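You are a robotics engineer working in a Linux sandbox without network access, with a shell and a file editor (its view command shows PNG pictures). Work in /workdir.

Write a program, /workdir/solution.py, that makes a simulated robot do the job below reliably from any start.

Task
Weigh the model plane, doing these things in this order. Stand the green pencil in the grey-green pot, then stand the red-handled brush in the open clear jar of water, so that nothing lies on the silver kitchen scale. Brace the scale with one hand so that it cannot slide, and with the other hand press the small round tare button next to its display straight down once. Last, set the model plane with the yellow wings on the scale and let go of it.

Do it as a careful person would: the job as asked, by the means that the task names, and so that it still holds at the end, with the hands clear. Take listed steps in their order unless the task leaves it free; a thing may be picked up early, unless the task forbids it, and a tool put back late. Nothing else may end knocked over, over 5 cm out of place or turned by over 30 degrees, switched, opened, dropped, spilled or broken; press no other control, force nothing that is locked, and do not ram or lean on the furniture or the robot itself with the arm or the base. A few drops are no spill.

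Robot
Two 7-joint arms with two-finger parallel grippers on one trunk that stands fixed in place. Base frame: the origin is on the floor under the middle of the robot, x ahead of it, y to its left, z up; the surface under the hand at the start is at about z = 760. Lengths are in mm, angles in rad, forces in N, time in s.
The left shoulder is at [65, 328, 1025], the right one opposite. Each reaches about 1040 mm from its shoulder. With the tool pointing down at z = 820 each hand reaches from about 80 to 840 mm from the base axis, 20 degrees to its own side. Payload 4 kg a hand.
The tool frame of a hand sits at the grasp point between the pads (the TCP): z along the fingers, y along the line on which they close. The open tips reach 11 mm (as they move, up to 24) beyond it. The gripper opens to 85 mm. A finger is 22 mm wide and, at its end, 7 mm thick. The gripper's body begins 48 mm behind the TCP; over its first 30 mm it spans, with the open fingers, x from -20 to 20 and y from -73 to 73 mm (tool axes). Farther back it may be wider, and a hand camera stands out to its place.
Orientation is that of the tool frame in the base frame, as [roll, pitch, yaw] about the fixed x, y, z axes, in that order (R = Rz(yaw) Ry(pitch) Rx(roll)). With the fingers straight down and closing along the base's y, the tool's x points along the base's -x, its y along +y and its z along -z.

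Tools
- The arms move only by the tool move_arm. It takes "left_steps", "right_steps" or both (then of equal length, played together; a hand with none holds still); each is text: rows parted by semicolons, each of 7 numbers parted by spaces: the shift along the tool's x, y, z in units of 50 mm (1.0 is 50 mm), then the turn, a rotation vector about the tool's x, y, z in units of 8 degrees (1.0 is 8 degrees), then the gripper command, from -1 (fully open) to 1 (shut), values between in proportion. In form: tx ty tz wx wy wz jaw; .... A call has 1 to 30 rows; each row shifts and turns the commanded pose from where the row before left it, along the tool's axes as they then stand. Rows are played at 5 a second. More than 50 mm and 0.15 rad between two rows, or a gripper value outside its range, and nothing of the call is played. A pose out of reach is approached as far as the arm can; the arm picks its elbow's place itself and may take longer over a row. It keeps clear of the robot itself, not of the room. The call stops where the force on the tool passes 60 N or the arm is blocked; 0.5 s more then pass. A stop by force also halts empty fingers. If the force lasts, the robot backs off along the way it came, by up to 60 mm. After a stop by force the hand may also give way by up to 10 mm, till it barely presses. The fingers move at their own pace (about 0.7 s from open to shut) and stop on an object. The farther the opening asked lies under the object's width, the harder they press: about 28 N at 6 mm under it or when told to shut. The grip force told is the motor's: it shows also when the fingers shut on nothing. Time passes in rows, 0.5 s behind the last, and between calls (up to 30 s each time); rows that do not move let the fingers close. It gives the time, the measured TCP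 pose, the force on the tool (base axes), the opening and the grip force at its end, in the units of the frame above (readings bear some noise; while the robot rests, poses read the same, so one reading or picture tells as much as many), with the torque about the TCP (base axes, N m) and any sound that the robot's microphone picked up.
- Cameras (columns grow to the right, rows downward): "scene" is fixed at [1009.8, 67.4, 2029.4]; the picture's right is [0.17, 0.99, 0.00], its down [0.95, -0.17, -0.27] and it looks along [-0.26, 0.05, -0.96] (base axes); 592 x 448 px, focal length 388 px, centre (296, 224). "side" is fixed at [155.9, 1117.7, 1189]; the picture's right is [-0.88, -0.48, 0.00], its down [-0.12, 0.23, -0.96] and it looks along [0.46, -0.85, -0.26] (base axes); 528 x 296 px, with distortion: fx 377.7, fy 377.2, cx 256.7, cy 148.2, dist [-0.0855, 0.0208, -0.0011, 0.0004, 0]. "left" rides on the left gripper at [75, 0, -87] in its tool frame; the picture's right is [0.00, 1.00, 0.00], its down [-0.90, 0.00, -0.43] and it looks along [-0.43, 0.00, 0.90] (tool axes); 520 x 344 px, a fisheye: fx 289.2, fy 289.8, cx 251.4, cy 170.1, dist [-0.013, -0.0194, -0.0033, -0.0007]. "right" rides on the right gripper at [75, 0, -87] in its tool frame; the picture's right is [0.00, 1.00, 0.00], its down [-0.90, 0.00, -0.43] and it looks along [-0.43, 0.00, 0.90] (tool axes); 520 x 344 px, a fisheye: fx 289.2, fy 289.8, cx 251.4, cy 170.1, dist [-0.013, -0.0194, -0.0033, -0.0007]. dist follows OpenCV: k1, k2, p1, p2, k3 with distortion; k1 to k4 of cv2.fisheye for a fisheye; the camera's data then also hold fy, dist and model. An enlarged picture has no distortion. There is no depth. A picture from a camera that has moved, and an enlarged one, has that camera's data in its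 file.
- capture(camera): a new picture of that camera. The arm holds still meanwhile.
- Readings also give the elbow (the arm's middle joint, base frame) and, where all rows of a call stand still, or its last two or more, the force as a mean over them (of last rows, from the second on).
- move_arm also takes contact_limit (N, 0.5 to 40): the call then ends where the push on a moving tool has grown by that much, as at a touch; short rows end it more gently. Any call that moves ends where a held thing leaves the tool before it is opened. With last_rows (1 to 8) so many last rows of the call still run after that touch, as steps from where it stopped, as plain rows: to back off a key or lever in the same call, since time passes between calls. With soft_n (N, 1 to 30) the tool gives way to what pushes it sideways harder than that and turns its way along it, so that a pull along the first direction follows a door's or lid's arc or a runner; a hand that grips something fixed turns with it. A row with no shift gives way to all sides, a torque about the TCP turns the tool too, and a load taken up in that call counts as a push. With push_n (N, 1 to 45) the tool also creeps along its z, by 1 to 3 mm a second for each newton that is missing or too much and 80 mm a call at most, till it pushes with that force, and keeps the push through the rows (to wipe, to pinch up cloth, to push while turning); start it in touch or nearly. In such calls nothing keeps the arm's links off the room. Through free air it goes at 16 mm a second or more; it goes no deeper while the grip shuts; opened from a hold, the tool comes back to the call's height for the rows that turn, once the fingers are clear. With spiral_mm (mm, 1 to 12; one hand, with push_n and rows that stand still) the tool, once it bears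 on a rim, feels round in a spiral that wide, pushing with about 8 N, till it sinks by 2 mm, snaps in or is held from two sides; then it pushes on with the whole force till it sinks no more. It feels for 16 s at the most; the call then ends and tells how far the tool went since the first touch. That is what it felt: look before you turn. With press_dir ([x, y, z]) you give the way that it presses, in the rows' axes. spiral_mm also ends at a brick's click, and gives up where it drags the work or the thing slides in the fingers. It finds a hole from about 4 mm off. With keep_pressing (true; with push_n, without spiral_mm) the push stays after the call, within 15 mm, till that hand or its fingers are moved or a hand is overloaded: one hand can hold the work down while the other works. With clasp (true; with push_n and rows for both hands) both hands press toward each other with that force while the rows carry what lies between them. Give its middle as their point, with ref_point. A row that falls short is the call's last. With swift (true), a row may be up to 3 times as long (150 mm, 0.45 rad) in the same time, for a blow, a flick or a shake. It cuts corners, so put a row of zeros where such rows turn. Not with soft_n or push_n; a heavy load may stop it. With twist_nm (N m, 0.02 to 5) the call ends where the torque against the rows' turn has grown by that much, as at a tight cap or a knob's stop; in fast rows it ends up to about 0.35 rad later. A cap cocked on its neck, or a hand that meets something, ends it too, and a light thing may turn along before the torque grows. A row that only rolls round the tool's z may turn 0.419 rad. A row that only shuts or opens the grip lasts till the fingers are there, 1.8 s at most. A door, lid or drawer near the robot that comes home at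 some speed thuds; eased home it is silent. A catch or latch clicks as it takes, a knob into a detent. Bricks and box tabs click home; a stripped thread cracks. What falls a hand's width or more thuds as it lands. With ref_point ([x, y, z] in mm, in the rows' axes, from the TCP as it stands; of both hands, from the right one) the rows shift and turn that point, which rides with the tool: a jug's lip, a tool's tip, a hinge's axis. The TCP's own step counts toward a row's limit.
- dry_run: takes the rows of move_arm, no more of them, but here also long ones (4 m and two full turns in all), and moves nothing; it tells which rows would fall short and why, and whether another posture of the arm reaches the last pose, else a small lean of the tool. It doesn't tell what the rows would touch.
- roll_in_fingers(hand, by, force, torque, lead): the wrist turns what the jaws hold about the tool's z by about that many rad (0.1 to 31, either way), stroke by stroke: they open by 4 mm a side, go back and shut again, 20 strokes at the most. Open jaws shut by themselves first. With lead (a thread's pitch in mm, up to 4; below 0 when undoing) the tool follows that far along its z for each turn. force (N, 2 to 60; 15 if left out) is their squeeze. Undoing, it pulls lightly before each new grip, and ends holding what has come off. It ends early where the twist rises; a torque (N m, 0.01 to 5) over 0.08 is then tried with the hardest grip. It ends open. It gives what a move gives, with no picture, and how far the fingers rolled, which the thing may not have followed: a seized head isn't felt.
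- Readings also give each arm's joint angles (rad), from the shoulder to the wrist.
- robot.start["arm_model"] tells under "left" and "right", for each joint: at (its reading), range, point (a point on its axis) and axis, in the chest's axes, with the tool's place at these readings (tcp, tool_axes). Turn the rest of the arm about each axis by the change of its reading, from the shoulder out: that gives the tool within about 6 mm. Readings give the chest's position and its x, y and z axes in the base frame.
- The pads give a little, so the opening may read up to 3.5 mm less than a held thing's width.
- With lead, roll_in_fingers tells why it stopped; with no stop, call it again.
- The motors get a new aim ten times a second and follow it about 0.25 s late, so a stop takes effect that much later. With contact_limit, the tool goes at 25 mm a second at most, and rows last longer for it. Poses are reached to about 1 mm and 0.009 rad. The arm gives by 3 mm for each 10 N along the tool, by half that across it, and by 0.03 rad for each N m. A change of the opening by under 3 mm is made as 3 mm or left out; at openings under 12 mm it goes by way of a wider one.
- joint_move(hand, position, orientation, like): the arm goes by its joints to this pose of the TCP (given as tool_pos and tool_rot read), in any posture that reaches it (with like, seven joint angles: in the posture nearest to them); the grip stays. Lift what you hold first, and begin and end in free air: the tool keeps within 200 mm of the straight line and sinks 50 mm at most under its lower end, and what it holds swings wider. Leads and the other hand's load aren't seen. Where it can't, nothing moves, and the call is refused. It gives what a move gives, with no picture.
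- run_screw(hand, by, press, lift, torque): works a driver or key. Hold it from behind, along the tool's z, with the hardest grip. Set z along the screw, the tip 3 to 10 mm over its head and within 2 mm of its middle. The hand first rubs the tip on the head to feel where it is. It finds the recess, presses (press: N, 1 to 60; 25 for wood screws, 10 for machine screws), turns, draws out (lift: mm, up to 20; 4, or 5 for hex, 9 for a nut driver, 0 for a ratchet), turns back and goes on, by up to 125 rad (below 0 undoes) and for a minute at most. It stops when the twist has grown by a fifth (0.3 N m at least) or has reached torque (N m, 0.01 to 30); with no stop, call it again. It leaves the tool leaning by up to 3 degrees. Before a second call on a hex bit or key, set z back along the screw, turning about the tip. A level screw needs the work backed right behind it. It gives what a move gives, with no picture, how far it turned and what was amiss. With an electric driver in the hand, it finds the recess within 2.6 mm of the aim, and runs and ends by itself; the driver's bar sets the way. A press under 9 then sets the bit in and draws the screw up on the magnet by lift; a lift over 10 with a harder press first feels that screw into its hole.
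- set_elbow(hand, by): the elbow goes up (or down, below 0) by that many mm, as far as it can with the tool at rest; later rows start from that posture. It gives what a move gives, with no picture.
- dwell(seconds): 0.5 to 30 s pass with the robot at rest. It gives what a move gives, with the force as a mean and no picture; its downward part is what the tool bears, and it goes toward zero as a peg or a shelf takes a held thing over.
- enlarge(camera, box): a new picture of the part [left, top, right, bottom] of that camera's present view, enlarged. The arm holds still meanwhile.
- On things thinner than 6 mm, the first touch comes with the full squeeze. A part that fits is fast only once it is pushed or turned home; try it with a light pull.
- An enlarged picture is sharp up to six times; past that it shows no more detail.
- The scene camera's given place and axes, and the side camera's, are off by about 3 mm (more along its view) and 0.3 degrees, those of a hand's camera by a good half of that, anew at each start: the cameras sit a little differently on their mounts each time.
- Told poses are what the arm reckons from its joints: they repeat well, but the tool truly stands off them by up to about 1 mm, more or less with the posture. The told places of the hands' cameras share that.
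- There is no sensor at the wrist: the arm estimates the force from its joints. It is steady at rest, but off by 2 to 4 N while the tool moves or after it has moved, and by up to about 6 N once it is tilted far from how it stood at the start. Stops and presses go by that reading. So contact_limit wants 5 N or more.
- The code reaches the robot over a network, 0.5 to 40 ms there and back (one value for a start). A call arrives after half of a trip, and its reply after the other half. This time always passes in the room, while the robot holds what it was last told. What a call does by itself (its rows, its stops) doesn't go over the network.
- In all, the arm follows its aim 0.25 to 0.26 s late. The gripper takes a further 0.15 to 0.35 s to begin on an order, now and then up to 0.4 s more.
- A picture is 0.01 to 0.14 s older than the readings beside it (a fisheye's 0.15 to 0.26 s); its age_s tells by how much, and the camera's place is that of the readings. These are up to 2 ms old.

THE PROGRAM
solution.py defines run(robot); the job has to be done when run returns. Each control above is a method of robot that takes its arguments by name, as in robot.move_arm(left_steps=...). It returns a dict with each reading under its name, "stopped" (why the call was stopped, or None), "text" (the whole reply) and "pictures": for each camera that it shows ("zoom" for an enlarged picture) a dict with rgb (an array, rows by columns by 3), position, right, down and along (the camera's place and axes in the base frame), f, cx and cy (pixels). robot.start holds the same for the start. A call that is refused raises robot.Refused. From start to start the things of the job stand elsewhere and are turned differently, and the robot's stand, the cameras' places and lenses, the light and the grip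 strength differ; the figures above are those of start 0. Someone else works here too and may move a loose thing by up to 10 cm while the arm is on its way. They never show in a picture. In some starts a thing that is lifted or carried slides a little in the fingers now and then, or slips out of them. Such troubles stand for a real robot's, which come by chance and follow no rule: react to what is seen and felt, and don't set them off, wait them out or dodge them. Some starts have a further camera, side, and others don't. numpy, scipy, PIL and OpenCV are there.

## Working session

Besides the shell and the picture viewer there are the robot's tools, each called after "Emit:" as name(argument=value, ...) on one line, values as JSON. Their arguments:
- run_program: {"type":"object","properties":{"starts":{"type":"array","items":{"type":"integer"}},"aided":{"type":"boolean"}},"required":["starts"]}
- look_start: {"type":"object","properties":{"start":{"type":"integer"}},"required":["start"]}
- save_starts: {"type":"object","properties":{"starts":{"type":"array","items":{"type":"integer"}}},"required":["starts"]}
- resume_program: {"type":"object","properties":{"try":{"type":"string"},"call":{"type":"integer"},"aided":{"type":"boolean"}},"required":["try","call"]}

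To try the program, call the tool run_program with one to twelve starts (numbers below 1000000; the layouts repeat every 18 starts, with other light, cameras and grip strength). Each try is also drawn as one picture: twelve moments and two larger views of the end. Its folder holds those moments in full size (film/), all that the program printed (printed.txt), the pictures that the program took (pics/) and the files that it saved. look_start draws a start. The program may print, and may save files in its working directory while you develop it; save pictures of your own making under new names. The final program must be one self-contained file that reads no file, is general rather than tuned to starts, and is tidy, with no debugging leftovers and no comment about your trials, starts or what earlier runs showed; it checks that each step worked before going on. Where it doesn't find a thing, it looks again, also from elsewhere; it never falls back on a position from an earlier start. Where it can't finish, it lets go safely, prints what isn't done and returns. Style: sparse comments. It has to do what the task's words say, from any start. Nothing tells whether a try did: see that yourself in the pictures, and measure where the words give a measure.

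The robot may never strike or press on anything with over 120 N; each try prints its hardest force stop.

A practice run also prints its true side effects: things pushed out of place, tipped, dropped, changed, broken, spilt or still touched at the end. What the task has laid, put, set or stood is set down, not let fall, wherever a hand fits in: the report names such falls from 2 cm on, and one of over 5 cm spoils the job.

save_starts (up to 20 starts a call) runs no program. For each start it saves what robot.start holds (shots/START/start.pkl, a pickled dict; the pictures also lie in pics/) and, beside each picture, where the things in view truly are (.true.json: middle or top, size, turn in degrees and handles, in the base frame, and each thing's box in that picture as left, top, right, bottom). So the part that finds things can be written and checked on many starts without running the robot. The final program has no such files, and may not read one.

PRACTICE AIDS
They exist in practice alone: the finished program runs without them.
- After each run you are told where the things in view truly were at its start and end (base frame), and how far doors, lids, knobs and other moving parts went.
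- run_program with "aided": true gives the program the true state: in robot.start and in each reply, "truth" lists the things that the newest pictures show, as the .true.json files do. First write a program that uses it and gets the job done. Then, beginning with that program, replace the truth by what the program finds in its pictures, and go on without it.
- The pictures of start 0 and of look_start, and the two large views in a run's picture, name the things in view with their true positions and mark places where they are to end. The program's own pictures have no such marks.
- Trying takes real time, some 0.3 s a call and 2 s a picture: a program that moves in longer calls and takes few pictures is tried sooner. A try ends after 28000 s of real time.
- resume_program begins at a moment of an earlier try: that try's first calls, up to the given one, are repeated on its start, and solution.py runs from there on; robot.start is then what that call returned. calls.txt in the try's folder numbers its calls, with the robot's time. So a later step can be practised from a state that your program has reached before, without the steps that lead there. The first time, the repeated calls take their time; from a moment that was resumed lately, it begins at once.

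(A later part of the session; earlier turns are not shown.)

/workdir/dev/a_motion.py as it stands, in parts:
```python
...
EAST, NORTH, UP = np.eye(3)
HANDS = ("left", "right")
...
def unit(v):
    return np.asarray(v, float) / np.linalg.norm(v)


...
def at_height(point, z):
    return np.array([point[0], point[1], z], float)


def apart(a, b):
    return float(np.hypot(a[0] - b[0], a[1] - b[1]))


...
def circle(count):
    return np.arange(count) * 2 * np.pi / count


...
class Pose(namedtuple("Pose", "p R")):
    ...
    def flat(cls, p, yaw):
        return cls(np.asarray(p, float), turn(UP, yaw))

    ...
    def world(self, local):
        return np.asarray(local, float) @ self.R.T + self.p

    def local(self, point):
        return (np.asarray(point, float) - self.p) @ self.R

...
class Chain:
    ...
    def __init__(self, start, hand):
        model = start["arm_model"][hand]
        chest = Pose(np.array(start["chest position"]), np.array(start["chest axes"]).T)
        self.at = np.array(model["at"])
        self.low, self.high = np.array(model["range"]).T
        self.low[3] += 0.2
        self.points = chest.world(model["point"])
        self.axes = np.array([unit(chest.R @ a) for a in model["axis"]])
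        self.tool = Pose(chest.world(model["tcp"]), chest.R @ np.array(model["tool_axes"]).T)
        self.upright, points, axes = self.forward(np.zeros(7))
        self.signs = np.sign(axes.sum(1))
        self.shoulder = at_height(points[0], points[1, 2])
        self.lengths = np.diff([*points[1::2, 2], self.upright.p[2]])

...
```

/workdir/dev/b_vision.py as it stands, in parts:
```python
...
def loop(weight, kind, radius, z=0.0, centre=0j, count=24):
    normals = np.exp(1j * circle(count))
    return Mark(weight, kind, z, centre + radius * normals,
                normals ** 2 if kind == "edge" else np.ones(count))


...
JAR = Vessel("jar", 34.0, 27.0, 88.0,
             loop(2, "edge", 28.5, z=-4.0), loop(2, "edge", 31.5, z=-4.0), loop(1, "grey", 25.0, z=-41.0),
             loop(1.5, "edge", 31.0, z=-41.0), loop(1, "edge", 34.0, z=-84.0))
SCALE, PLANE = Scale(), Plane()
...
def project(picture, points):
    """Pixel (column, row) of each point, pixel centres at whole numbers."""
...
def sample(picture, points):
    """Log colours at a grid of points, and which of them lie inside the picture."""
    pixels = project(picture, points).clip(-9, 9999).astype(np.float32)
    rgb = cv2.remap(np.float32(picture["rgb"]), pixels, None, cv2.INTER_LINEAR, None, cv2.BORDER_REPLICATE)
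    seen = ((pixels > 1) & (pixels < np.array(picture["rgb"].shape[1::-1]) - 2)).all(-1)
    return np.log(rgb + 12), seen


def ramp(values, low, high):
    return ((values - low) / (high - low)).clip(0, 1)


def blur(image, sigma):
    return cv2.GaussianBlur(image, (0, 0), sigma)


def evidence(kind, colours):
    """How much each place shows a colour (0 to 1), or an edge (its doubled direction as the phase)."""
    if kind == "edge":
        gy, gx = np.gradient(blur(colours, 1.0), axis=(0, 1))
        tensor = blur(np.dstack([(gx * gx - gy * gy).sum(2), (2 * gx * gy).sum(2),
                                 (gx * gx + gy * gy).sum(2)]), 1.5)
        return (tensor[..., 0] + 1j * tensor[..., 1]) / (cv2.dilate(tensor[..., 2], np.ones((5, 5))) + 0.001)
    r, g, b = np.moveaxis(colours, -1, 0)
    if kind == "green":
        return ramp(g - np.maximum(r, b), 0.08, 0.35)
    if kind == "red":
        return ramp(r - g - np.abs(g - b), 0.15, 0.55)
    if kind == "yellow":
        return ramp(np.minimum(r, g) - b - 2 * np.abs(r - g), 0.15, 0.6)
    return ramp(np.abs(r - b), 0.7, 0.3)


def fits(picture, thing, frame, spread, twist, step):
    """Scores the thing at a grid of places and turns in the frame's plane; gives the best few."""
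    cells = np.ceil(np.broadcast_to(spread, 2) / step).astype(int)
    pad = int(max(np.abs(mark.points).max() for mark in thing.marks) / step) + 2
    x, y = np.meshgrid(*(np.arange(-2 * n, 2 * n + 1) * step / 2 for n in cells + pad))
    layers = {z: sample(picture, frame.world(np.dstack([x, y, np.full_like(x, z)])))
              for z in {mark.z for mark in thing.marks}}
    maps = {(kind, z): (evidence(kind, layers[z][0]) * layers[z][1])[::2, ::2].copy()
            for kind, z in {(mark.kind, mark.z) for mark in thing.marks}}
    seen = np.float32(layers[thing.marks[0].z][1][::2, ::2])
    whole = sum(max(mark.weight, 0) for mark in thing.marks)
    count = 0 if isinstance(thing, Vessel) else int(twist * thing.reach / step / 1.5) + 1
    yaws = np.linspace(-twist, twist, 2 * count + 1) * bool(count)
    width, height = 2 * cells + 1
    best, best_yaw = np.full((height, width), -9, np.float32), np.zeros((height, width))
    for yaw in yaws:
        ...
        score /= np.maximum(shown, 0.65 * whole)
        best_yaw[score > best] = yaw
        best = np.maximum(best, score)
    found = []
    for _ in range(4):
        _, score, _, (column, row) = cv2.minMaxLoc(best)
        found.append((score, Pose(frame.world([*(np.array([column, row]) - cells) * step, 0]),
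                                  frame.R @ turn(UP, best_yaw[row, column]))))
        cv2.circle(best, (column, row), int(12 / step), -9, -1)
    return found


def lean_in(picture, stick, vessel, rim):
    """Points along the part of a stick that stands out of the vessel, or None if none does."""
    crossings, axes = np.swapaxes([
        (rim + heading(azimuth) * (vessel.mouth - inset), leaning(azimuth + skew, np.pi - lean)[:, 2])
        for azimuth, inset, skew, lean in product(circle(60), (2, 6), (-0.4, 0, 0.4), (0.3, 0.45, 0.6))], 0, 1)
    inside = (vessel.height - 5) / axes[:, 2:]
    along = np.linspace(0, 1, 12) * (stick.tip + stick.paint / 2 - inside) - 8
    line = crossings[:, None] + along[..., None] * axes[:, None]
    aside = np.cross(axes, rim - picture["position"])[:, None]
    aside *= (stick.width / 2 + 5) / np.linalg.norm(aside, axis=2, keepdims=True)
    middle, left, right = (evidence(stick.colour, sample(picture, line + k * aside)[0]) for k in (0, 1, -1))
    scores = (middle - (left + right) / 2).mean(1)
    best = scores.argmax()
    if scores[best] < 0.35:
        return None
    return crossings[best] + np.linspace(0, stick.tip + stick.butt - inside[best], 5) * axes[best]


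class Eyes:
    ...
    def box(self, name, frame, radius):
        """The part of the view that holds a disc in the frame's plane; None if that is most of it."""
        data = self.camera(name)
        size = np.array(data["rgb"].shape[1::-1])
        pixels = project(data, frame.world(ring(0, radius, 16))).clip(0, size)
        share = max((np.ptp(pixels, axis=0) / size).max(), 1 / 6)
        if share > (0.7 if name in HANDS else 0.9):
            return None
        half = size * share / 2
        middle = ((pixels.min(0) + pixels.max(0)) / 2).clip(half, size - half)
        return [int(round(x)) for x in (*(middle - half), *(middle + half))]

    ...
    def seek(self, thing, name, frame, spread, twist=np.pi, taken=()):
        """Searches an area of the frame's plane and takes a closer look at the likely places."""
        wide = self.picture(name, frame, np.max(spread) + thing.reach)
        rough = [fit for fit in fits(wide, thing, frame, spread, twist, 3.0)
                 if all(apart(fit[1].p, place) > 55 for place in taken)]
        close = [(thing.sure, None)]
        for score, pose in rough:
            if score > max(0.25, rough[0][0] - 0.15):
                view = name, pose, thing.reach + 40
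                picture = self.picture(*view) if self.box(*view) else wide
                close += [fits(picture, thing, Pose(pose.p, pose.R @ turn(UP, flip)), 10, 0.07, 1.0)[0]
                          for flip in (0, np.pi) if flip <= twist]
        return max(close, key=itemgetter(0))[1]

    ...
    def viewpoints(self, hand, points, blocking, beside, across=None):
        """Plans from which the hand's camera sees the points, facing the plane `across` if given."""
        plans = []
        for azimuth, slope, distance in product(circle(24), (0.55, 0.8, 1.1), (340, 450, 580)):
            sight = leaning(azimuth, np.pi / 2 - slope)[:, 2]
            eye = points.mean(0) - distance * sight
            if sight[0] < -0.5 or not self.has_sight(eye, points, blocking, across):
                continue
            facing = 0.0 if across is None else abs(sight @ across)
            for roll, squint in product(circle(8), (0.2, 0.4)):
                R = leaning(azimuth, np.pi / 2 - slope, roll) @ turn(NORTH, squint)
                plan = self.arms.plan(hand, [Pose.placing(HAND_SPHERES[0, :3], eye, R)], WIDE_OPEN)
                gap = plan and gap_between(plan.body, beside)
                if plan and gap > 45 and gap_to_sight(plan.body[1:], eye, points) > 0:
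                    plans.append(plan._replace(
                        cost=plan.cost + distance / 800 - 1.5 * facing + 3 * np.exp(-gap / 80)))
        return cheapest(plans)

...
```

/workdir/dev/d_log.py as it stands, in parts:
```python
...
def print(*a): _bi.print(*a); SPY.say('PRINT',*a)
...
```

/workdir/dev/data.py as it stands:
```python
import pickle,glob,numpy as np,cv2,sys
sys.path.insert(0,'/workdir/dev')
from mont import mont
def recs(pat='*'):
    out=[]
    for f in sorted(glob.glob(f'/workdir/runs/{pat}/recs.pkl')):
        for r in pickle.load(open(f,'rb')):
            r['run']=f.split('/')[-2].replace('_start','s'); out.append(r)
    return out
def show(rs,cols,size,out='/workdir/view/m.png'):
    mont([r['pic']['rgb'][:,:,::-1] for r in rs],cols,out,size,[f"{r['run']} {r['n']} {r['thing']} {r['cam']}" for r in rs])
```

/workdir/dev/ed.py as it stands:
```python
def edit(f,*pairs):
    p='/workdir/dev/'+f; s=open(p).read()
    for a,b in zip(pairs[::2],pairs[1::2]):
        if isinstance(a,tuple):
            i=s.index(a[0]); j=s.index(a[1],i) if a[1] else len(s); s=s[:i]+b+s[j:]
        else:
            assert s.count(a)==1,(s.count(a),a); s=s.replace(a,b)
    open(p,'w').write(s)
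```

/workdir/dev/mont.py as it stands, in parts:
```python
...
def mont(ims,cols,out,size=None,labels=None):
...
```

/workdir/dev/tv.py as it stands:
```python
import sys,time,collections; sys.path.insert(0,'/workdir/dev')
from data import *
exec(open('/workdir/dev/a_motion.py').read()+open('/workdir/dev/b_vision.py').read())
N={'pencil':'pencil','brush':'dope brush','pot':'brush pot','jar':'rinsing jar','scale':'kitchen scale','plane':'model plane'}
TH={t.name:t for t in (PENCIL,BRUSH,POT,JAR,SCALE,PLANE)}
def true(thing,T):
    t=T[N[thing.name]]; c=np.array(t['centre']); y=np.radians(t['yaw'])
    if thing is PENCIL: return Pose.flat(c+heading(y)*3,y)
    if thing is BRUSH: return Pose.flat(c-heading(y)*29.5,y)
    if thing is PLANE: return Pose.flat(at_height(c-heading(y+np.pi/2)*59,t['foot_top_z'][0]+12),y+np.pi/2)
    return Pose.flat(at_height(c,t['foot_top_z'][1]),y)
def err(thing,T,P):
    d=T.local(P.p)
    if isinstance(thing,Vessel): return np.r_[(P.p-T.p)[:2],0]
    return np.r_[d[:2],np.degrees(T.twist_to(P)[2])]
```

```bash
cd /workdir; awk 'NF>0' /tmp/fake.txt | grep -E "Setback|LIMIT|Error"; wc -l /tmp/fake.txt; for s in 3 8 9 10 11 12; do echo "== $s $(tail -1 runs/011_start$s/log.txt) refused $(grep -c REFUSED runs/011_start$s/log.txt)"; grep BAD runs/011_start$s/log.txt | head -4; done; grep -m1 -B14 PRINT runs/011_start8/log.txt | cut -c1-150; grep -m1 -B16 PRINT runs/011_start11/log.txt | cut -c1-150; for s in 11 12; do grep -m1 -B5 -A4 "PRINT.*slipped" runs/011_start$s/log.txt | cut -c1-220; done
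```

```text
65 brush pot [ 536. -152.] 45 sim 69 cpu 16 Setback: no arm can get into place to brace the scale.
54 /tmp/fake.txt
== 3 real 507 cpu 48 refused 0
    BAD brush left [10.0, 3.0, -0.0] -1.3
== 8 real 777 cpu 58 refused 0
    BAD jar scene [-336.0, 257.0, 0.0] 0
    BAD pot left [-6.0, -7.0, 0.0] 0
    BAD pot left [-6.0, -7.0, 0.0] 0
    BAD pot left [-6.0, -7.0, 0.0] 0
== 9 real 452 cpu 38 refused 0
    BAD jar right [-2.0, -10.0, 0.0] 0
    BAD jar right [-2.0, -10.0, 0.0] 0
== 10 real 472 cpu 50 refused 0
    BAD brush right [11.0, 2.0, -0.0] -1.5
== 11 real 600 cpu 54 refused 0
== 12 real 538 cpu 44 refused 0
81 enlarge scene [191, 263, 336, 373]
    fit jar 130 [0.32, 0.32, 0.29] [919.0, -163.0, 848.0]
82 enlarge scene [257, 273, 356, 347]
    fit jar 10 [0.27] [921.0, -163.0, 848.0]
    fit jar 10 [0.27] [921.0, -163.0, 848.0]
83 enlarge scene [197, 265, 296, 340]
    fit jar 10 [0.24] [846.0, -332.0, 848.0]
    fit jar 10 [0.24] [846.0, -332.0, 848.0]
84 enlarge scene [171, 247, 269, 322]
    fit jar 10 [0.25] [769.0, -399.0, 848.0]
    fit jar 10 [0.25] [769.0, -399.0, 848.0]
85 enlarge scene [234, 232, 333, 307]
    fit jar 10 [0.19] [774.0, -194.0, 848.0]
    fit jar 10 [0.19] [774.0, -194.0, 848.0]
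PRINT Setback: the jar has been moved out of sight.
26 42.8 move_arm left  [459.4, 306.4, 803.4] F [2.3, -1.2, 5.6] op 30.4 0.1   
27 43.8 move_arm left  [458.7, 306.5, 804.7] F [0.3, -2.0, -0.7] op 29.9 0.2   
28 45.3 move_arm left  [458.7, 306.5, 804.7] F [0.5, -2.0, -0.5] op 7.6 38.6   
29 46.8 move_arm left  [459.1, 306.5, 905.4] F [-0.4, -1.6, -1.0] op 7.6 38.9   
      truth pencil [480.0, 263.0, 882.0] -65.0 1
30 51.7 joint_move left  [612.8, -117.1, 1144.6] F [2.1, 0.5, -2.1] op 7.6 38.6 [1.0, 0.7, 0.0, 0.8, 0.9, 1.3, -1.4]  
      truth pencil [620.0, -115.0, 1093.0] -165.0 73
31 52.8 move_arm left  [614.3, -116.0, 1045.2] F [-0.2, -0.1, -0.4] op 7.6 38.5   
      truth pencil [622.0, -114.0, 994.0] -165.0 73
32 enlarge right [197, 111, 350, 212]
    fit pot 18 [0.64] [599.0, -119.0, 870.0]
    err pot right [-1.0, 2.0, 0.0] 0
33 enlarge right [62, 66, 320, 237]
    fit pencil 14 [0.28] [623.0, -114.0, 987.0]
34 enlarge right [28, 50, 346, 261]
    fit pencil 70 [0.14, 0.14, 0.14] [639.0, -110.0, 917.0]
PRINT Setback: the pencil cannot be seen in the fingers.
71 105.3 move_arm left  [459.7, 305.9, 803.2] F [-1.8, -0.3, 6.3] op 29.9 0.3   
72 106.2 move_arm left  [459.5, 306.0, 804.1] F [-1.5, -0.8, -2.0] op 29.9 0.1   
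73 107.7 move_arm left  [459.5, 306.1, 804.1] F [-1.5, -0.9, -2.0] op 7.6 38.1   
74 109.0 move_arm left  [460.1, 305.8, 880.4] F [-0.1, 1.4, -1.3] op 0.0 32.1  stopped in row 4 (left hand): the held thing left the tool; the commanded pose is now the measured one ['stopped in row 4 (left hand): the he
      truth pencil [477.0, 268.0, 782.0] -65.0 0
PRINT Setback: it slipped out of the fingers.
75 110.4 move_arm left  [460.0, 305.8, 880.4] F [0.2, 1.5, -0.9] op 29.9 0.1   
76 114.6 joint_move left  [152.8, 652.5, 1094.4] F [-1.1, 0.0, -1.2] op 29.9 0.0 [-1.2, 0.1, 0.1, 1.6, -0.0, 1.5, -0.2]  
77 117.7 joint_move right  [152.1, -653.6, 1093.8] F [0.3, -0.4, 0.4] op 85.1 0.1 [-1.2, 0.1, 0.1, 1.6, -0.0, 1.5, 0.0]  
78 enlarge scene [280, 110, 379, 185]
145 221.5 move_arm left  [719.0, 312.3, 801.7] F [-1.3, -1.3, -1.9] op 36.8 23.6   
146 222.6 move_arm left  [724.2, 303.9, 809.7] F [-3.0, -1.0, -0.4] op 36.8 24.6   
      truth model plane [808.0, 354.0, 801.0] -59.0 0
147 224.1 move_arm left  [724.0, 303.5, 871.8] F [0.2, -2.6, -0.6] op 30.8 0.0  stopped in row 4 (left hand): the held thing left the tool; the commanded pose is now the measured one ['stopped in row 4 (left hand): the h
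      truth model plane [804.0, 351.0, 793.0] -59.0 0
PRINT Setback: it slipped out of the fingers.
148 225.2 move_arm left  [724.0, 303.4, 871.8] F [0.3, -2.5, -0.8] op 52.8 0.0   
149 227.7 joint_move left  [479.5, 635.2, 1013.4] F [-0.7, -0.8, 1.7] op 52.8 0.0 [-0.6, 0.5, 0.0, 1.3, 0.0, 1.3, -0.3]  
150 230.1 joint_move left  [152.4, 652.5, 1094.0] F [0.4, -2.3, -0.8] op 52.8 0.0 [-1.2, 0.1, 0.1, 1.6, -0.0, 1.5, 0.0]  
151 233.3 joint_move right  [152.1, -653.3, 1094.2] F [-1.4, 1.0, -0.3] op 85.2 0.0 [-1.2, 0.1, 0.1, 1.6, -0.0, 1.5, 0.0]  
```

```bash
cd /workdir; head -32 runs/011_start8/log.txt | cut -c1-120; cat > /tmp/a.py <<'E'
exec(open('dev/tv.py').read())
R8=recs('011*t8'); R11=recs('011*11'); R9=recs('011*t9')
j=[r for r in R8 if r['thing']=='jar']
sel=[j[0],j[1],[r for r in R8 if r['thing']=='pot' and r['cam']=='left'][0],[r for r in R11 if r['n']==33][0],[r for r in R9 if r['thing']=='jar' and r['cam']=='right'][0],[r for r in R9 if r['thing']=='brush' and r['cam']=='right'][0]]
show(sel,3,(592,420))
E
python3 /tmp/a.py
```

```text
1 3.2 joint_move left  [453.5, 466.6, 1128.9] F [2.7, -0.8, -1.1] op 85.2 0.0 [-0.3, 0.3, 0.0, 1.3, 0.0, 1.6, 1.9]  
2 6.3 joint_move left  [152.2, 652.9, 1094.5] F [1.2, 0.5, -0.6] op 85.2 0.1 [-1.2, 0.1, 0.1, 1.6, -0.0, 1.5, 1.3]  
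3 15.4 joint_move right  [152.4, -652.6, 1094.3] F [0.9, -0.2, 1.1] op 85.2 0.1 [-1.2, 0.1, 0.1, 1.6, -0.0, 1.5, 1.1]  
4 enlarge scene [69, 36, 553, 402]
    fit pot 600.0 [0.56, 0.41, 0.4] [422.0, -262.0, 870.0]
5 enlarge scene [185, 136, 284, 211]
    fit pot 10 [0.67] [425.0, -263.0, 870.0]
    fit pot 10 [0.67] [425.0, -263.0, 870.0]
6 enlarge scene [143, 172, 241, 247]
    fit pot 10 [0.34] [507.0, -434.0, 870.0]
    fit pot 10 [0.34] [506.0, -434.0, 870.0]
    err pot scene [-1.0, 3.0, 0.0] 0
7 enlarge scene [74, 41, 548, 399]
    fit jar 600.0 [0.72, 0.57, 0.42] [899.0, -295.0, 848.0]
8 enlarge scene [214, 279, 313, 354]
    fit jar 10 [0.49] [898.0, -295.0, 848.0]
    fit jar 10 [0.49] [898.0, -295.0, 848.0]
    BAD jar scene [-336.0, 257.0, 0.0] 0
9 enlarge scene [53, 37, 567, 426]
    fit scale 600.0 [0.61, 0.41, 0.39] [437.0, -64.0, 778.0]
10 enlarge scene [240, 134, 345, 214]
    fit scale 10 [0.7] [437.0, -63.0, 778.0]
    fit scale 10 [0.5] [438.0, -64.0, 778.0]
    err scale scene [-4.0, -2.0, 0.0] 0.8
11 enlarge scene [65, 44, 555, 415]
    fit pencil 600.0 [0.45, 0.34, 0.33] [422.0, -67.0, 773.0]
12 enlarge scene [241, 133, 340, 208]
    fit pencil 10 [0.87] [423.0, -70.0, 773.0]
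    fit pencil 10 [0.87] [423.0, -70.0, 773.0]
13 enlarge scene [238, 135, 337, 210]
    fit pencil 10 [0.87] [423.0, -69.0, 773.0]
    fit pencil 10 [0.87] [423.0, -69.0, 773.0]
```

View /workdir/view/m.png

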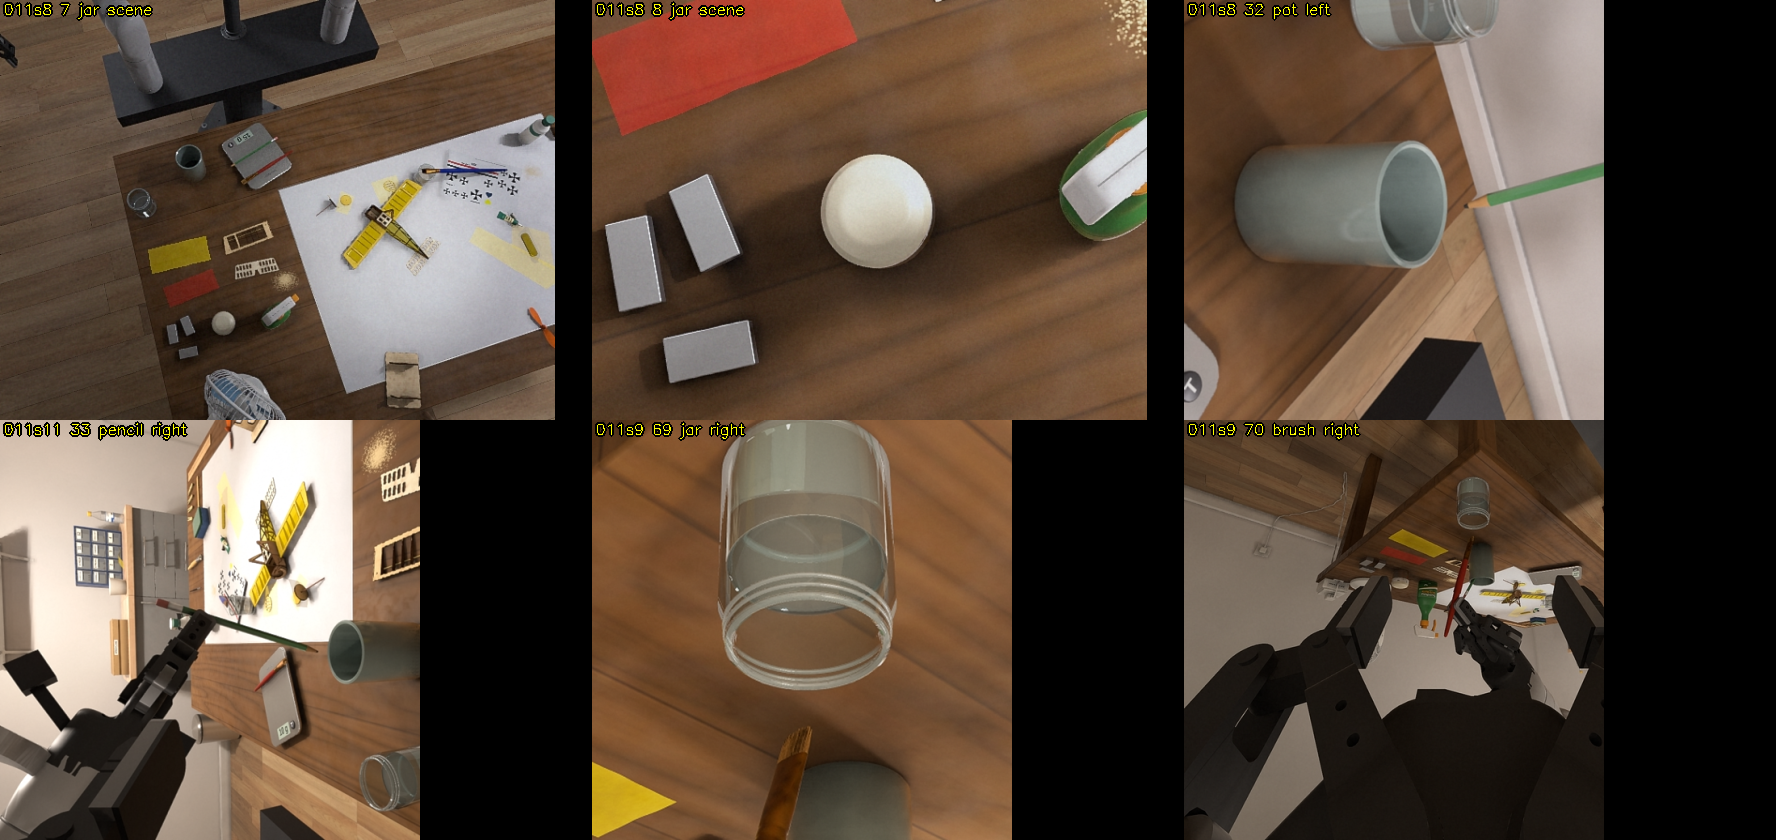

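```bash
cd /workdir; cat > /tmp/a.py <<'E'
exec(open('dev/tv.py').read())
import ast
R=recs('011*'); seen=set()
for r in R:
    if r['cam']!='scene' and r['thing'] in('pot','jar') and r['kind']=='fit' and r['score']>.4 and (r['run'],r['thing']) not in seen:
        seen.add((r['run'],r['thing'])); T=true(TH[r['thing']],r['truth']); d=T.p-r['pic']['position']; u=unit(at_height(d,0)); e=r['pose'][0]-T.p
        print(r['run'],r['thing'],r['cam'],'dist %d slope %.2f along %.1f across %.1f score %.2f'%(np.linalg.norm(d),np.arcsin(-unit(d)[2]),e@u,e@np.cross(UP,u),r['score']))
for run,ns in (('011s9',(69,70,4,5)),('011s11',(32,33))):
    L={l.split()[0]:l for l in open(f"runs/{run.replace('s','_start')}/log.txt")}
    for n in ns:
        p=[r for r in R if r['run']==run and r['n']==n][0]['pic']; print(L[str(n)].strip(),p['rgb'].shape,p['f'],p['cx'],p['cy'])
r=[r for r in R if r['run']=='011s11' and r['n']==33][0]
P=Pose(*r['pose']); px=project(r['pic'],P.world(np.outer(np.linspace(-35,60,6),EAST))).round().astype(int); print(r['pic']['rgb'][px[:,1],px[:,0]].tolist())
E
python3 /tmp/a.py
```

```text
011s10 pot left dist 592 slope 0.60 along 2.2 across -0.4 score 0.58
011s10 jar left dist 593 slope 0.60 along -3.2 across 0.1 score 0.54
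011s11 pot right dist 460 slope 0.61 along 0.9 across -2.0 score 0.64
011s12 pot right dist 463 slope 0.60 along 0.0 across 0.0 score 0.64
011s12 jar right dist 460 slope 0.61 along -5.1 across -2.9 score 0.53
011s3 pot left dist 587 slope 0.60 along 5.1 across 0.5 score 0.57
011s3 jar right dist 460 slope 0.61 along -3.6 across -0.2 score 0.54
011s8 pot left dist 588 slope 0.60 along 8.9 across 0.6 score 0.55
011s9 pot right dist 460 slope 0.61 along 0.0 across 0.0 score 0.61
011s9 jar right dist 465 slope 0.60 along -9.9 across 1.6 score 0.55
69 enlarge right [206, 107, 301, 170] (520, 520, 3) 1543.4 248.0 432.8
70 enlarge right [34, 115, 380, 344] (520, 520, 3) 292.9 354.8 154.3
4 enlarge scene [204, 249, 303, 323] (448, 592, 3) 2495.5 550.1 -146.7
5 enlarge scene [59, 92, 529, 448] (448, 592, 3) 525.2 298.5 166.1
32 enlarge right [197, 111, 350, 212] (520, 520, 3) 938.4 181.1 289.7
33 enlarge right [62, 66, 320, 237] (520, 520, 3) 479.6 397.8 301.5
[[49, 45, 37], [50, 57, 37], [54, 63, 40], [58, 71, 44], [56, 74, 43], [53, 71, 42]]
```

```bash
cd /workdir/dev; python3 - <<'E'
from ed import edit
edit('b_vision.py',('def evidence(','def fits('),'''def tint(kind, colours):
    r, g, b = np.moveaxis(colours, -1, 0)
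    if kind == "green":
        return np.minimum(g - r + np.minimum(g - b, 0.4) / 2, 3 * (g - b) + 0.1)
    if kind == "red":
        return (r - g - np.abs(g - b)) / 2
    return np.minimum(r, g) - b - 2 * np.abs(r - g)


def stands_out(tints, around):
    return ramp(tints - np.maximum(around, 0), 0.05, 0.22)


def evidence(kind, colours, pitch):
    """How much each place shows a colour (0 to 1), or an edge (its doubled direction as the phase)."""
    if kind == "edge":
        gy, gx = np.gradient(blur(colours, 1.0), axis=(0, 1))
        tensor = blur(np.dstack([(gx * gx - gy * gy).sum(2), (2 * gx * gy).sum(2),
                                 (gx * gx + gy * gy).sum(2)]), 1.5)
        return (tensor[..., 0] + 1j * tensor[..., 1]) / (cv2.dilate(tensor[..., 2], np.ones((5, 5))) + 0.001)
    if kind == "grey":
        return ramp(np.abs(colours[..., 0] - colours[..., 2]), 0.7, 0.3)
    if kind == "white":
        return ramp(colours.mean(2) - np.median(colours.mean(2)), 0.5, 0.9)
    tints = tint(kind, colours)
    if kind == "yellow":
        return ramp(tints, 0.15, 0.6)
    return stands_out(tints, cv2.morphologyEx(tints, cv2.MORPH_OPEN, np.ones([int(16 / pitch) | 1] * 2)))


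''',
'evidence(kind, layers[z][0])','evidence(kind, layers[z][0], step / 2)',
'''(evidence(stick.colour, sample(picture, line + k * aside)[0]) for k in (0, 1, -1))
    scores = (middle - (left + right) / 2).mean(1)''','''(tint(stick.colour, sample(picture, line + k * aside)[0]) for k in (0, 1, -1))
    scores = stands_out(middle, np.maximum(left, right)).mean(1)''',
'''loop(2, "edge", 28.5, z=-4.0), loop(2, "edge", 31.5, z=-4.0), loop(1, "grey", 25.0, z=-41.0),
             loop(1.5, "edge", 31.0, z=-41.0), loop(1, "edge", 34.0, z=-84.0))''','''loop(2, "edge", 28.5, z=-6.5), loop(2, "edge", 31.5, z=-6.5), loop(1, "edge", 34.0, z=-84.0),
             loop(1.5, "edge", 31.0, z=-41.0), loop(1, "grey", 25.0, z=-41.0), loop(-2, "white", 16.0, z=-41.0))''',
('        share = max((np.ptp(pixels','        return [int(round'),'''        shape = np.full(2, 300) if name in HANDS else size
        share = max((np.ptp(pixels, axis=0) / shape).max(), 1 / 6)
        if share > 0.9:
            return None
        half = shape * share / 2
        middle = ((pixels.min(0) + pixels.max(0)) / 2).clip(half, size - half)
''',
'if score > max(0.25, rough[0][0] - 0.15):','if score > max(0.2, 0.6 * rough[0][0]) and max(close, key=itemgetter(0))[0] < thing.sure + 0.25:',
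'int(12 / step), -9','int(thing.reach / 2 / step), -9',
'plan.cost + distance / 800','plan.cost + distance / np.sin(slope) / 600')
E
cat > replay.py <<'E'
exec(open('/workdir/dev/tv.py').read())
from multiprocessing import Pool
cv2.setNumThreads(1)
np.set_printoptions(precision=1,suppress=True)
pat=sys.argv[1]; step=float(sys.argv[2]); only=sys.argv[3:]
def run1(f):
    out=[]; seen=set()
    for r in recs(f.split('/')[-2]):
        if r['kind']!='fit' or r['step']!=step or (only and r['thing'] not in only) or N[r['thing']] not in r['truth']: continue
        th=TH[r['thing']]; F=Pose(*r['frame']); key=(r['thing'],r['cam'],*(F.p/4).round(),round(F.yaw,1),*(r['pic']['position']/9).round(),np.max(r['spread']))
        if key in seen: continue
        seen.add(key)
        t=r['truth'][N[r['thing']]]; inhand=abs(F.R[2,2])<.9; c=fits(r['pic'],th,F,r['spread'],r['twist'],step)
        def error(P):
            if inhand: return np.r_[(EAST*(th.tip-th.butt)/2-P.local(t['centre']))[:2],0]
            return err(th,true(th,r['truth']),P)
        e0=error(F); pos=np.hypot(*e0[:2])<np.max(r['spread'])+15 and (step>1 or abs(e0[2])<10)
        cls='pos' if pos else 'flip' if np.hypot(*e0[:2])<25 else 'slid' if isinstance(th,Stick) and abs(e0[1])<15 and abs(e0[0])<100 else 'neg'
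        k=0
        if step>1 and pos: k=next((i for i,(s,P) in enumerate(c) if np.hypot(*error(P)[:2])<22),9)
        out.append(((r['thing'],'inhand' if inhand else 'scene' if r['cam']=='scene' else 'hand',cls),c[k%9][0],error(c[k%9][1]),r['run'],r['n'],k))
    return out
G=collections.defaultdict(list)
for o in sum(Pool(2).map(run1,sorted(sum((glob.glob(f'/workdir/runs/{p}/recs.pkl') for p in pat.split(',')),[])),1),[]): G[o[0]].append(o[1:])
for g,v in sorted(G.items()):
    v.sort(key=lambda o:o[0]); S=np.array([o[0] for o in v]); E=np.array([o[1] for o in v])
    f=lambda o:'%.2f@%s:%d'%(o[0],o[2],o[3])
    if g[2]=='pos':
        w=max(v,key=lambda o:np.hypot(*o[1][:2]))
        print(*g,len(v),'low',*map(f,v[:2]),'med %.2f'%np.median(S),*(('bias',np.median(E,0),'sd',E.std(0),'worst',w[1],f(w)) if step==1 else ('ranks',dict(collections.Counter(o[4] for o in v)),[f(o) for o in v if o[4]>1])))
    else: print('   ',*g,len(v),'high',*map(f,v[::-1][:3]))
E
python3 replay.py '011*' 1; python3 replay.py '011*' 3
```

```text
brush hand pos 19 low 0.78@011s10:63 0.80@011s10:61 med 0.84 bias [ 4.5 -2.   0.7] sd [2.6 2.2 1. ] worst [11.2 -0.4  2.5] 0.78@011s10:63
brush inhand pos 12 low 0.43@011s12:75 0.55@011s12:73 med 0.71 bias [4.7 1.3 0. ] sd [5.  1.9 0. ] worst [10.  -2.6  0. ] 0.78@011s9:70
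    brush scene flip 7 high 0.80@011s10:57 0.80@011s8:189 0.80@011s8:322
brush scene pos 8 low 0.86@011s12:53 0.89@011s9:54 med 0.90 bias [-4.1 -4.7 -0.2] sd [4.1 4.9 0.6] worst [-3.6  8.8 -0.8] 0.90@011s10:57
    jar hand neg 52 high 0.28@011s8:109 0.28@011s8:109 0.28@011s8:176
jar hand pos 8 low 0.47@011s12:77 0.50@011s3:74 med 0.51 bias [ 0.  -0.5  0. ] sd [1.8 0.7 0. ] worst [ 3. -2.  0.] 0.47@011s12:77
    jar scene neg 27 high 0.30@011s9:6 0.29@011s9:6 0.25@011s8:8
jar scene pos 26 low 0.38@011s9:91 0.38@011s9:91 med 0.63 bias [-1. -2.  0.] sd [4.3 2.4 0. ] worst [8. 3. 0.] 0.56@011s10:85
pencil hand pos 21 low 0.82@011s11:231 0.82@011s11:95 med 0.84 bias [ 3.9 -1.1  1.7] sd [1.9 1.4 1. ] worst [ 5.7 -1.2 -0.8] 0.84@011s9:18
pencil inhand pos 15 low 0.78@011s11:244 0.78@011s11:199 med 0.84 bias [3.4 1.3 0. ] sd [2.1 1.8 0. ] worst [4.7 5.3 0. ] 0.78@011s11:244
    pencil scene flip 11 high 0.87@011s11:16 0.87@011s10:15 0.86@011s8:12
    pencil scene neg 4 high 0.39@011s8:14 0.36@011s8:15 0.33@011s8:14
pencil scene pos 11 low 0.70@011s3:13 0.86@011s8:13 med 0.89 bias [ 0.9 -4.2 -0.5] sd [4.  4.5 1. ] worst [-2.4  8.9  0.7] 0.88@011s10:15
    pencil scene slid 2 high 0.49@011s3:12 0.49@011s3:12
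plane hand pos 10 low 0.55@011s12:142 0.56@011s12:171 med 0.64 bias [-0.2 -2.4 -0.5] sd [1.2 2.8 0.3] worst [ 2.4 -4.9 -0.5] 0.65@011s9:135
    plane scene flip 11 high 0.60@011s12:163 0.57@011s12:133 0.57@011s12:200
plane scene pos 11 low 0.62@011s3:132 0.64@011s10:131 med 0.72 bias [ 2.7 -2.1 -0.3] sd [4.1 4.  0.4] worst [11.7 -2.2 -0.1] 0.70@011s10:168
pot hand pos 14 low 0.40@011s10:39 0.44@011s3:36 med 0.56 bias [ 0. -2.  0.] sd [2.  2.7 0. ] worst [-4. -8.  0.] 0.55@011s8:32
    pot scene neg 8 high 0.35@011s12:5 0.35@011s12:5 0.34@011s8:6
pot scene pos 18 low 0.62@011s12:42 0.62@011s12:42 med 0.66 bias [0. 0. 0.] sd [4.4 2.9 0. ] worst [8. 5. 0.] 0.65@011s10:50
scale hand pos 19 low 0.43@011s3:149 0.46@011s10:149 med 0.58 bias [-0.1  0.1  0.1] sd [2.2 2.  0.5] worst [-4.   2.   0.1] 0.49@011s9:100
    scale scene flip 13 high 0.58@011s12:51 0.57@011s3:51 0.55@011s10:55
    scale scene neg 16 high 0.49@011s10:13 0.46@011s10:11 0.46@011s10:11
scale scene pos 16 low 0.41@011s9:163 0.57@011s10:166 med 0.70 bias [ 1.  -2.   0.1] sd [1.8 5.3 0.4] worst [ 1.5 11.6  0. ] 0.73@011s10:10
brush inhand pos 1 low 0.55@011s12:71 med 0.55 ranks {0: 1} []
brush scene pos 8 low 0.69@011s9:53 0.73@011s12:52 med 0.79 ranks {0: 8} []
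    jar hand neg 4 high 0.35@011s8:108 0.35@011s8:376 0.27@011s8:143
    jar scene neg 2 high 0.50@011s8:51 0.31@011s8:81
jar scene pos 15 low 0.47@011s9:81 0.55@011s10:84 med 0.61 ranks {0: 12, 1: 3} []
pencil inhand pos 5 low 0.47@011s11:34 0.51@011s11:245 med 0.54 ranks {0: 5} []
pencil scene pos 10 low 0.69@011s12:10 0.75@011s8:11 med 0.82 ranks {0: 10} []
    plane scene neg 1 high 0.20@011s12:153
plane scene pos 8 low 0.61@011s12:132 0.62@011s10:129 med 0.69 ranks {0: 8} []
pot scene pos 17 low 0.56@011s8:4 0.60@011s8:44 med 0.63 ranks {0: 17} []
scale scene pos 15 low 0.51@011s10:9 0.53@011s9:8 med 0.68 ranks {0: 15} []
```

```bash
cd /workdir/dev; cat > see.py <<'E'
exec(open('/workdir/dev/tv.py').read())
ims=[];labs=[];C={}
for a in sys.argv[2:]:
    run,n,*k=a.split(':')
    if run not in C: C={run:recs(run.replace('s','_start'))}
    L=[r for r in C[run] if r['n']==int(n)]; r=L[int(k[0])] if k else max(L,key=lambda r:r.get('score',0))
    im=cv2.resize(r['pic']['rgb'][:,:,::-1],None,fx=2,fy=2); th=TH[r['thing']]; s=0
    if r['kind']=='fit':
        s,P=fits(r['pic'],th,Pose(*r['frame']),r['spread'],r['twist'],r['step'])[0]
        for m in th.marks:
            for p in project(r['pic'],P.world(np.c_[m.points.real,m.points.imag,[m.z]*len(m.points)])).clip(-9,3000):
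                cv2.circle(im,(int(p[0]*2+1),int(p[1]*2+1)),2,(255,0,255) if m.kind=='edge' else (255,255,0) if m.weight>0 else (0,0,0),-1)
    ims.append(im); labs.append(f"{a} {r['thing']} {r['cam']} {s:.2f}")
c=int(sys.argv[1]); mont(ims,c,'/workdir/view/m.png',(1600//c,1200//c),labs)
E
python3 see.py 4 011s10:13 011s10:11 011s9:163 011s3:149 011s9:91 011s12:75 011s10:39 011s10:63
```

```text
(no output)
```

View /workdir/view/m.png

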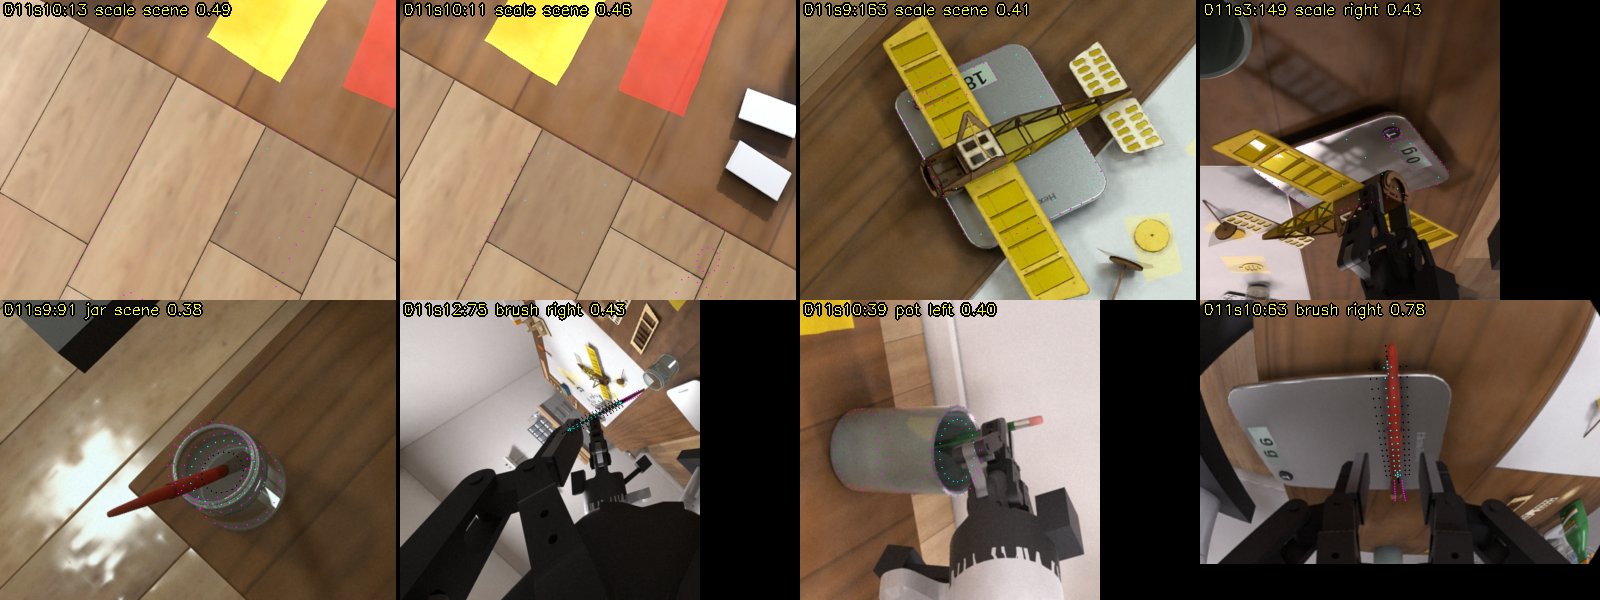

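```bash
cd /workdir/dev; cat > /tmp/a.py <<'E'
exec(open('/workdir/dev/tv.py').read())
from scipy.ndimage import maximum_filter
S=[];seen=set()
for f in sorted(glob.glob('/workdir/runs/0*/recs.pkl')):
  for r in recs(f.split('/')[-2]):
    if r['thing']=='jar' and (r['kind']=='look' or r['kind']=='fit' and r['step']==1 and apart(r['frame'][0],true(JAR,r['truth']).p)<20):
        key=(r['run'][3:],*(r['pic']['position']/30).round())
        if key not in seen: seen.add(key); S.append(r)
print(len(S))
x,y=np.meshgrid(np.arange(-50,50.1,.5),np.arange(-50,50.1,.5)); ims=[]; acc=[]
for r in S:
    T=true(JAR,r['truth']); s,P=fits(r['pic'],JAR,Pose.flat(T.p,0),14,0,1.0)[0]; d=P.p-r['pic']['position']; sl=np.arcsin(-unit(d)[2])
    A=[]
    for z in np.arange(5,-90,-1.):
        col,sn=sample(r['pic'],P.world(np.dstack([x,y,x*0+z]))); E=evidence('edge',col,.5)*sn
        n=np.exp(1j*circle(48)); rr=np.arange(20,45,.5)[:,None]*n
        A.append((E[np.round(rr.imag*2+100).astype(int),np.round(rr.real*2+100).astype(int)]*np.conj(n**2)).real.mean(1))
    acc.append((sl,np.array(A))); print(r['run'],r['cam'][0],'%.2f %.2f'%(sl,s),end='; ')
for lo,hi in((0,.7),(.7,1.2),(1.2,1.6),(0,1.6)):
    A=np.mean([a for s,a in acc if lo<s<=hi],0)
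    print('\n',lo,[(5-i,20+j/2,round(float(A[i,j]),2)) for i,j in zip(*[v.tolist() for v in np.nonzero((A==maximum_filter(A,(5,3)))&(A>.3))])])
    ims.append(cv2.resize((A.clip(0,1)*330).clip(0,255).astype(np.uint8),None,fx=5,fy=5,interpolation=0))
mont(ims,4,'/workdir/view/m.png')
E
python3 /tmp/a.py; cp ../view/m.png ../view/m1.png; python3 see.py 2 011s9:91 011s9:81; python3 - <<'E'
import cv2,numpy as np
a=cv2.imread('/workdir/view/m.png')[100:575,150:650]; b=cv2.imread('/workdir/view/m1.png'); cv2.imwrite('/workdir/view/m.png',np.hstack([a,b]))
E
```

```text
20
008s0 s 1.15 0.67; 008s0 r 0.67 0.57; 008s5 s 1.38 0.65; 008s7 s 1.40 0.66; 009s1 s 1.31 0.66; 009s2 s 1.27 0.62; 009s4 s 1.24 0.68; 009s4 r 0.88 0.59; 009s5 r 0.85 0.63; 009s6 s 1.38 0.68; 009s6 r 0.66 0.51; 011s10 s 1.32 0.65; 011s10 l 0.60 0.56; 011s11 s 0.98 0.68; 011s12 s 1.28 0.70; 011s12 r 0.61 0.51; 011s3 s 1.35 0.64; 011s3 r 0.61 0.53; 011s9 s 1.19 0.64; 011s9 r 0.60 0.55; 
 0 [(1, 29.0, 0.52), (-1, 31.5, 0.59), (-7, 29.0, 0.66), (-8, 30.5, 0.62), (-9, 32.0, 0.65), (-13, 26.0, 0.33), (-70, 34.0, 0.3)]

 0.7 [(-3, 29.5, 0.67), (-6, 31.5, 0.74), (-7, 28.0, 0.75), (-12, 29.5, 0.69), (-13, 32.5, 0.74), (-23, 35.0, 0.34), (-24, 24.5, 0.42), (-28, 22.0, 0.37), (-29, 23.0, 0.38), (-32, 25.0, 0.31), (-42, 31.5, 0.53), (-74, 31.0, 0.37), (-86, 35.0, 0.46), (-89, 34.0, 0.46)]

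 1.2 [(1, 29.0, 0.63), (-6, 28.0, 0.75), (-12, 32.5, 0.8), (-21, 26.5, 0.47), (-24, 34.0, 0.54), (-25, 26.0, 0.47), (-28, 25.5, 0.47), (-31, 29.0, 0.46), (-36, 36.0, 0.42), (-38, 26.0, 0.45), (-41, 31.0, 0.49), (-45, 24.5, 0.44), (-58, 34.5, 0.46), (-62, 27.5, 0.55), (-64, 33.0, 0.41), (-67, 36.0, 0.42), (-75, 31.0, 0.57), (-89, 33.5, 0.68)]

 0 [(-6, 28.0, 0.71), (-7, 32.0, 0.67), (-32, 34.5, 0.32), (-41, 31.5, 0.38), (-58, 34.5, 0.3), (-65, 28.0, 0.35), (-71, 35.0, 0.32), (-74, 31.0, 0.38), (-84, 34.0, 0.44), (-89, 33.5, 0.45)]
```

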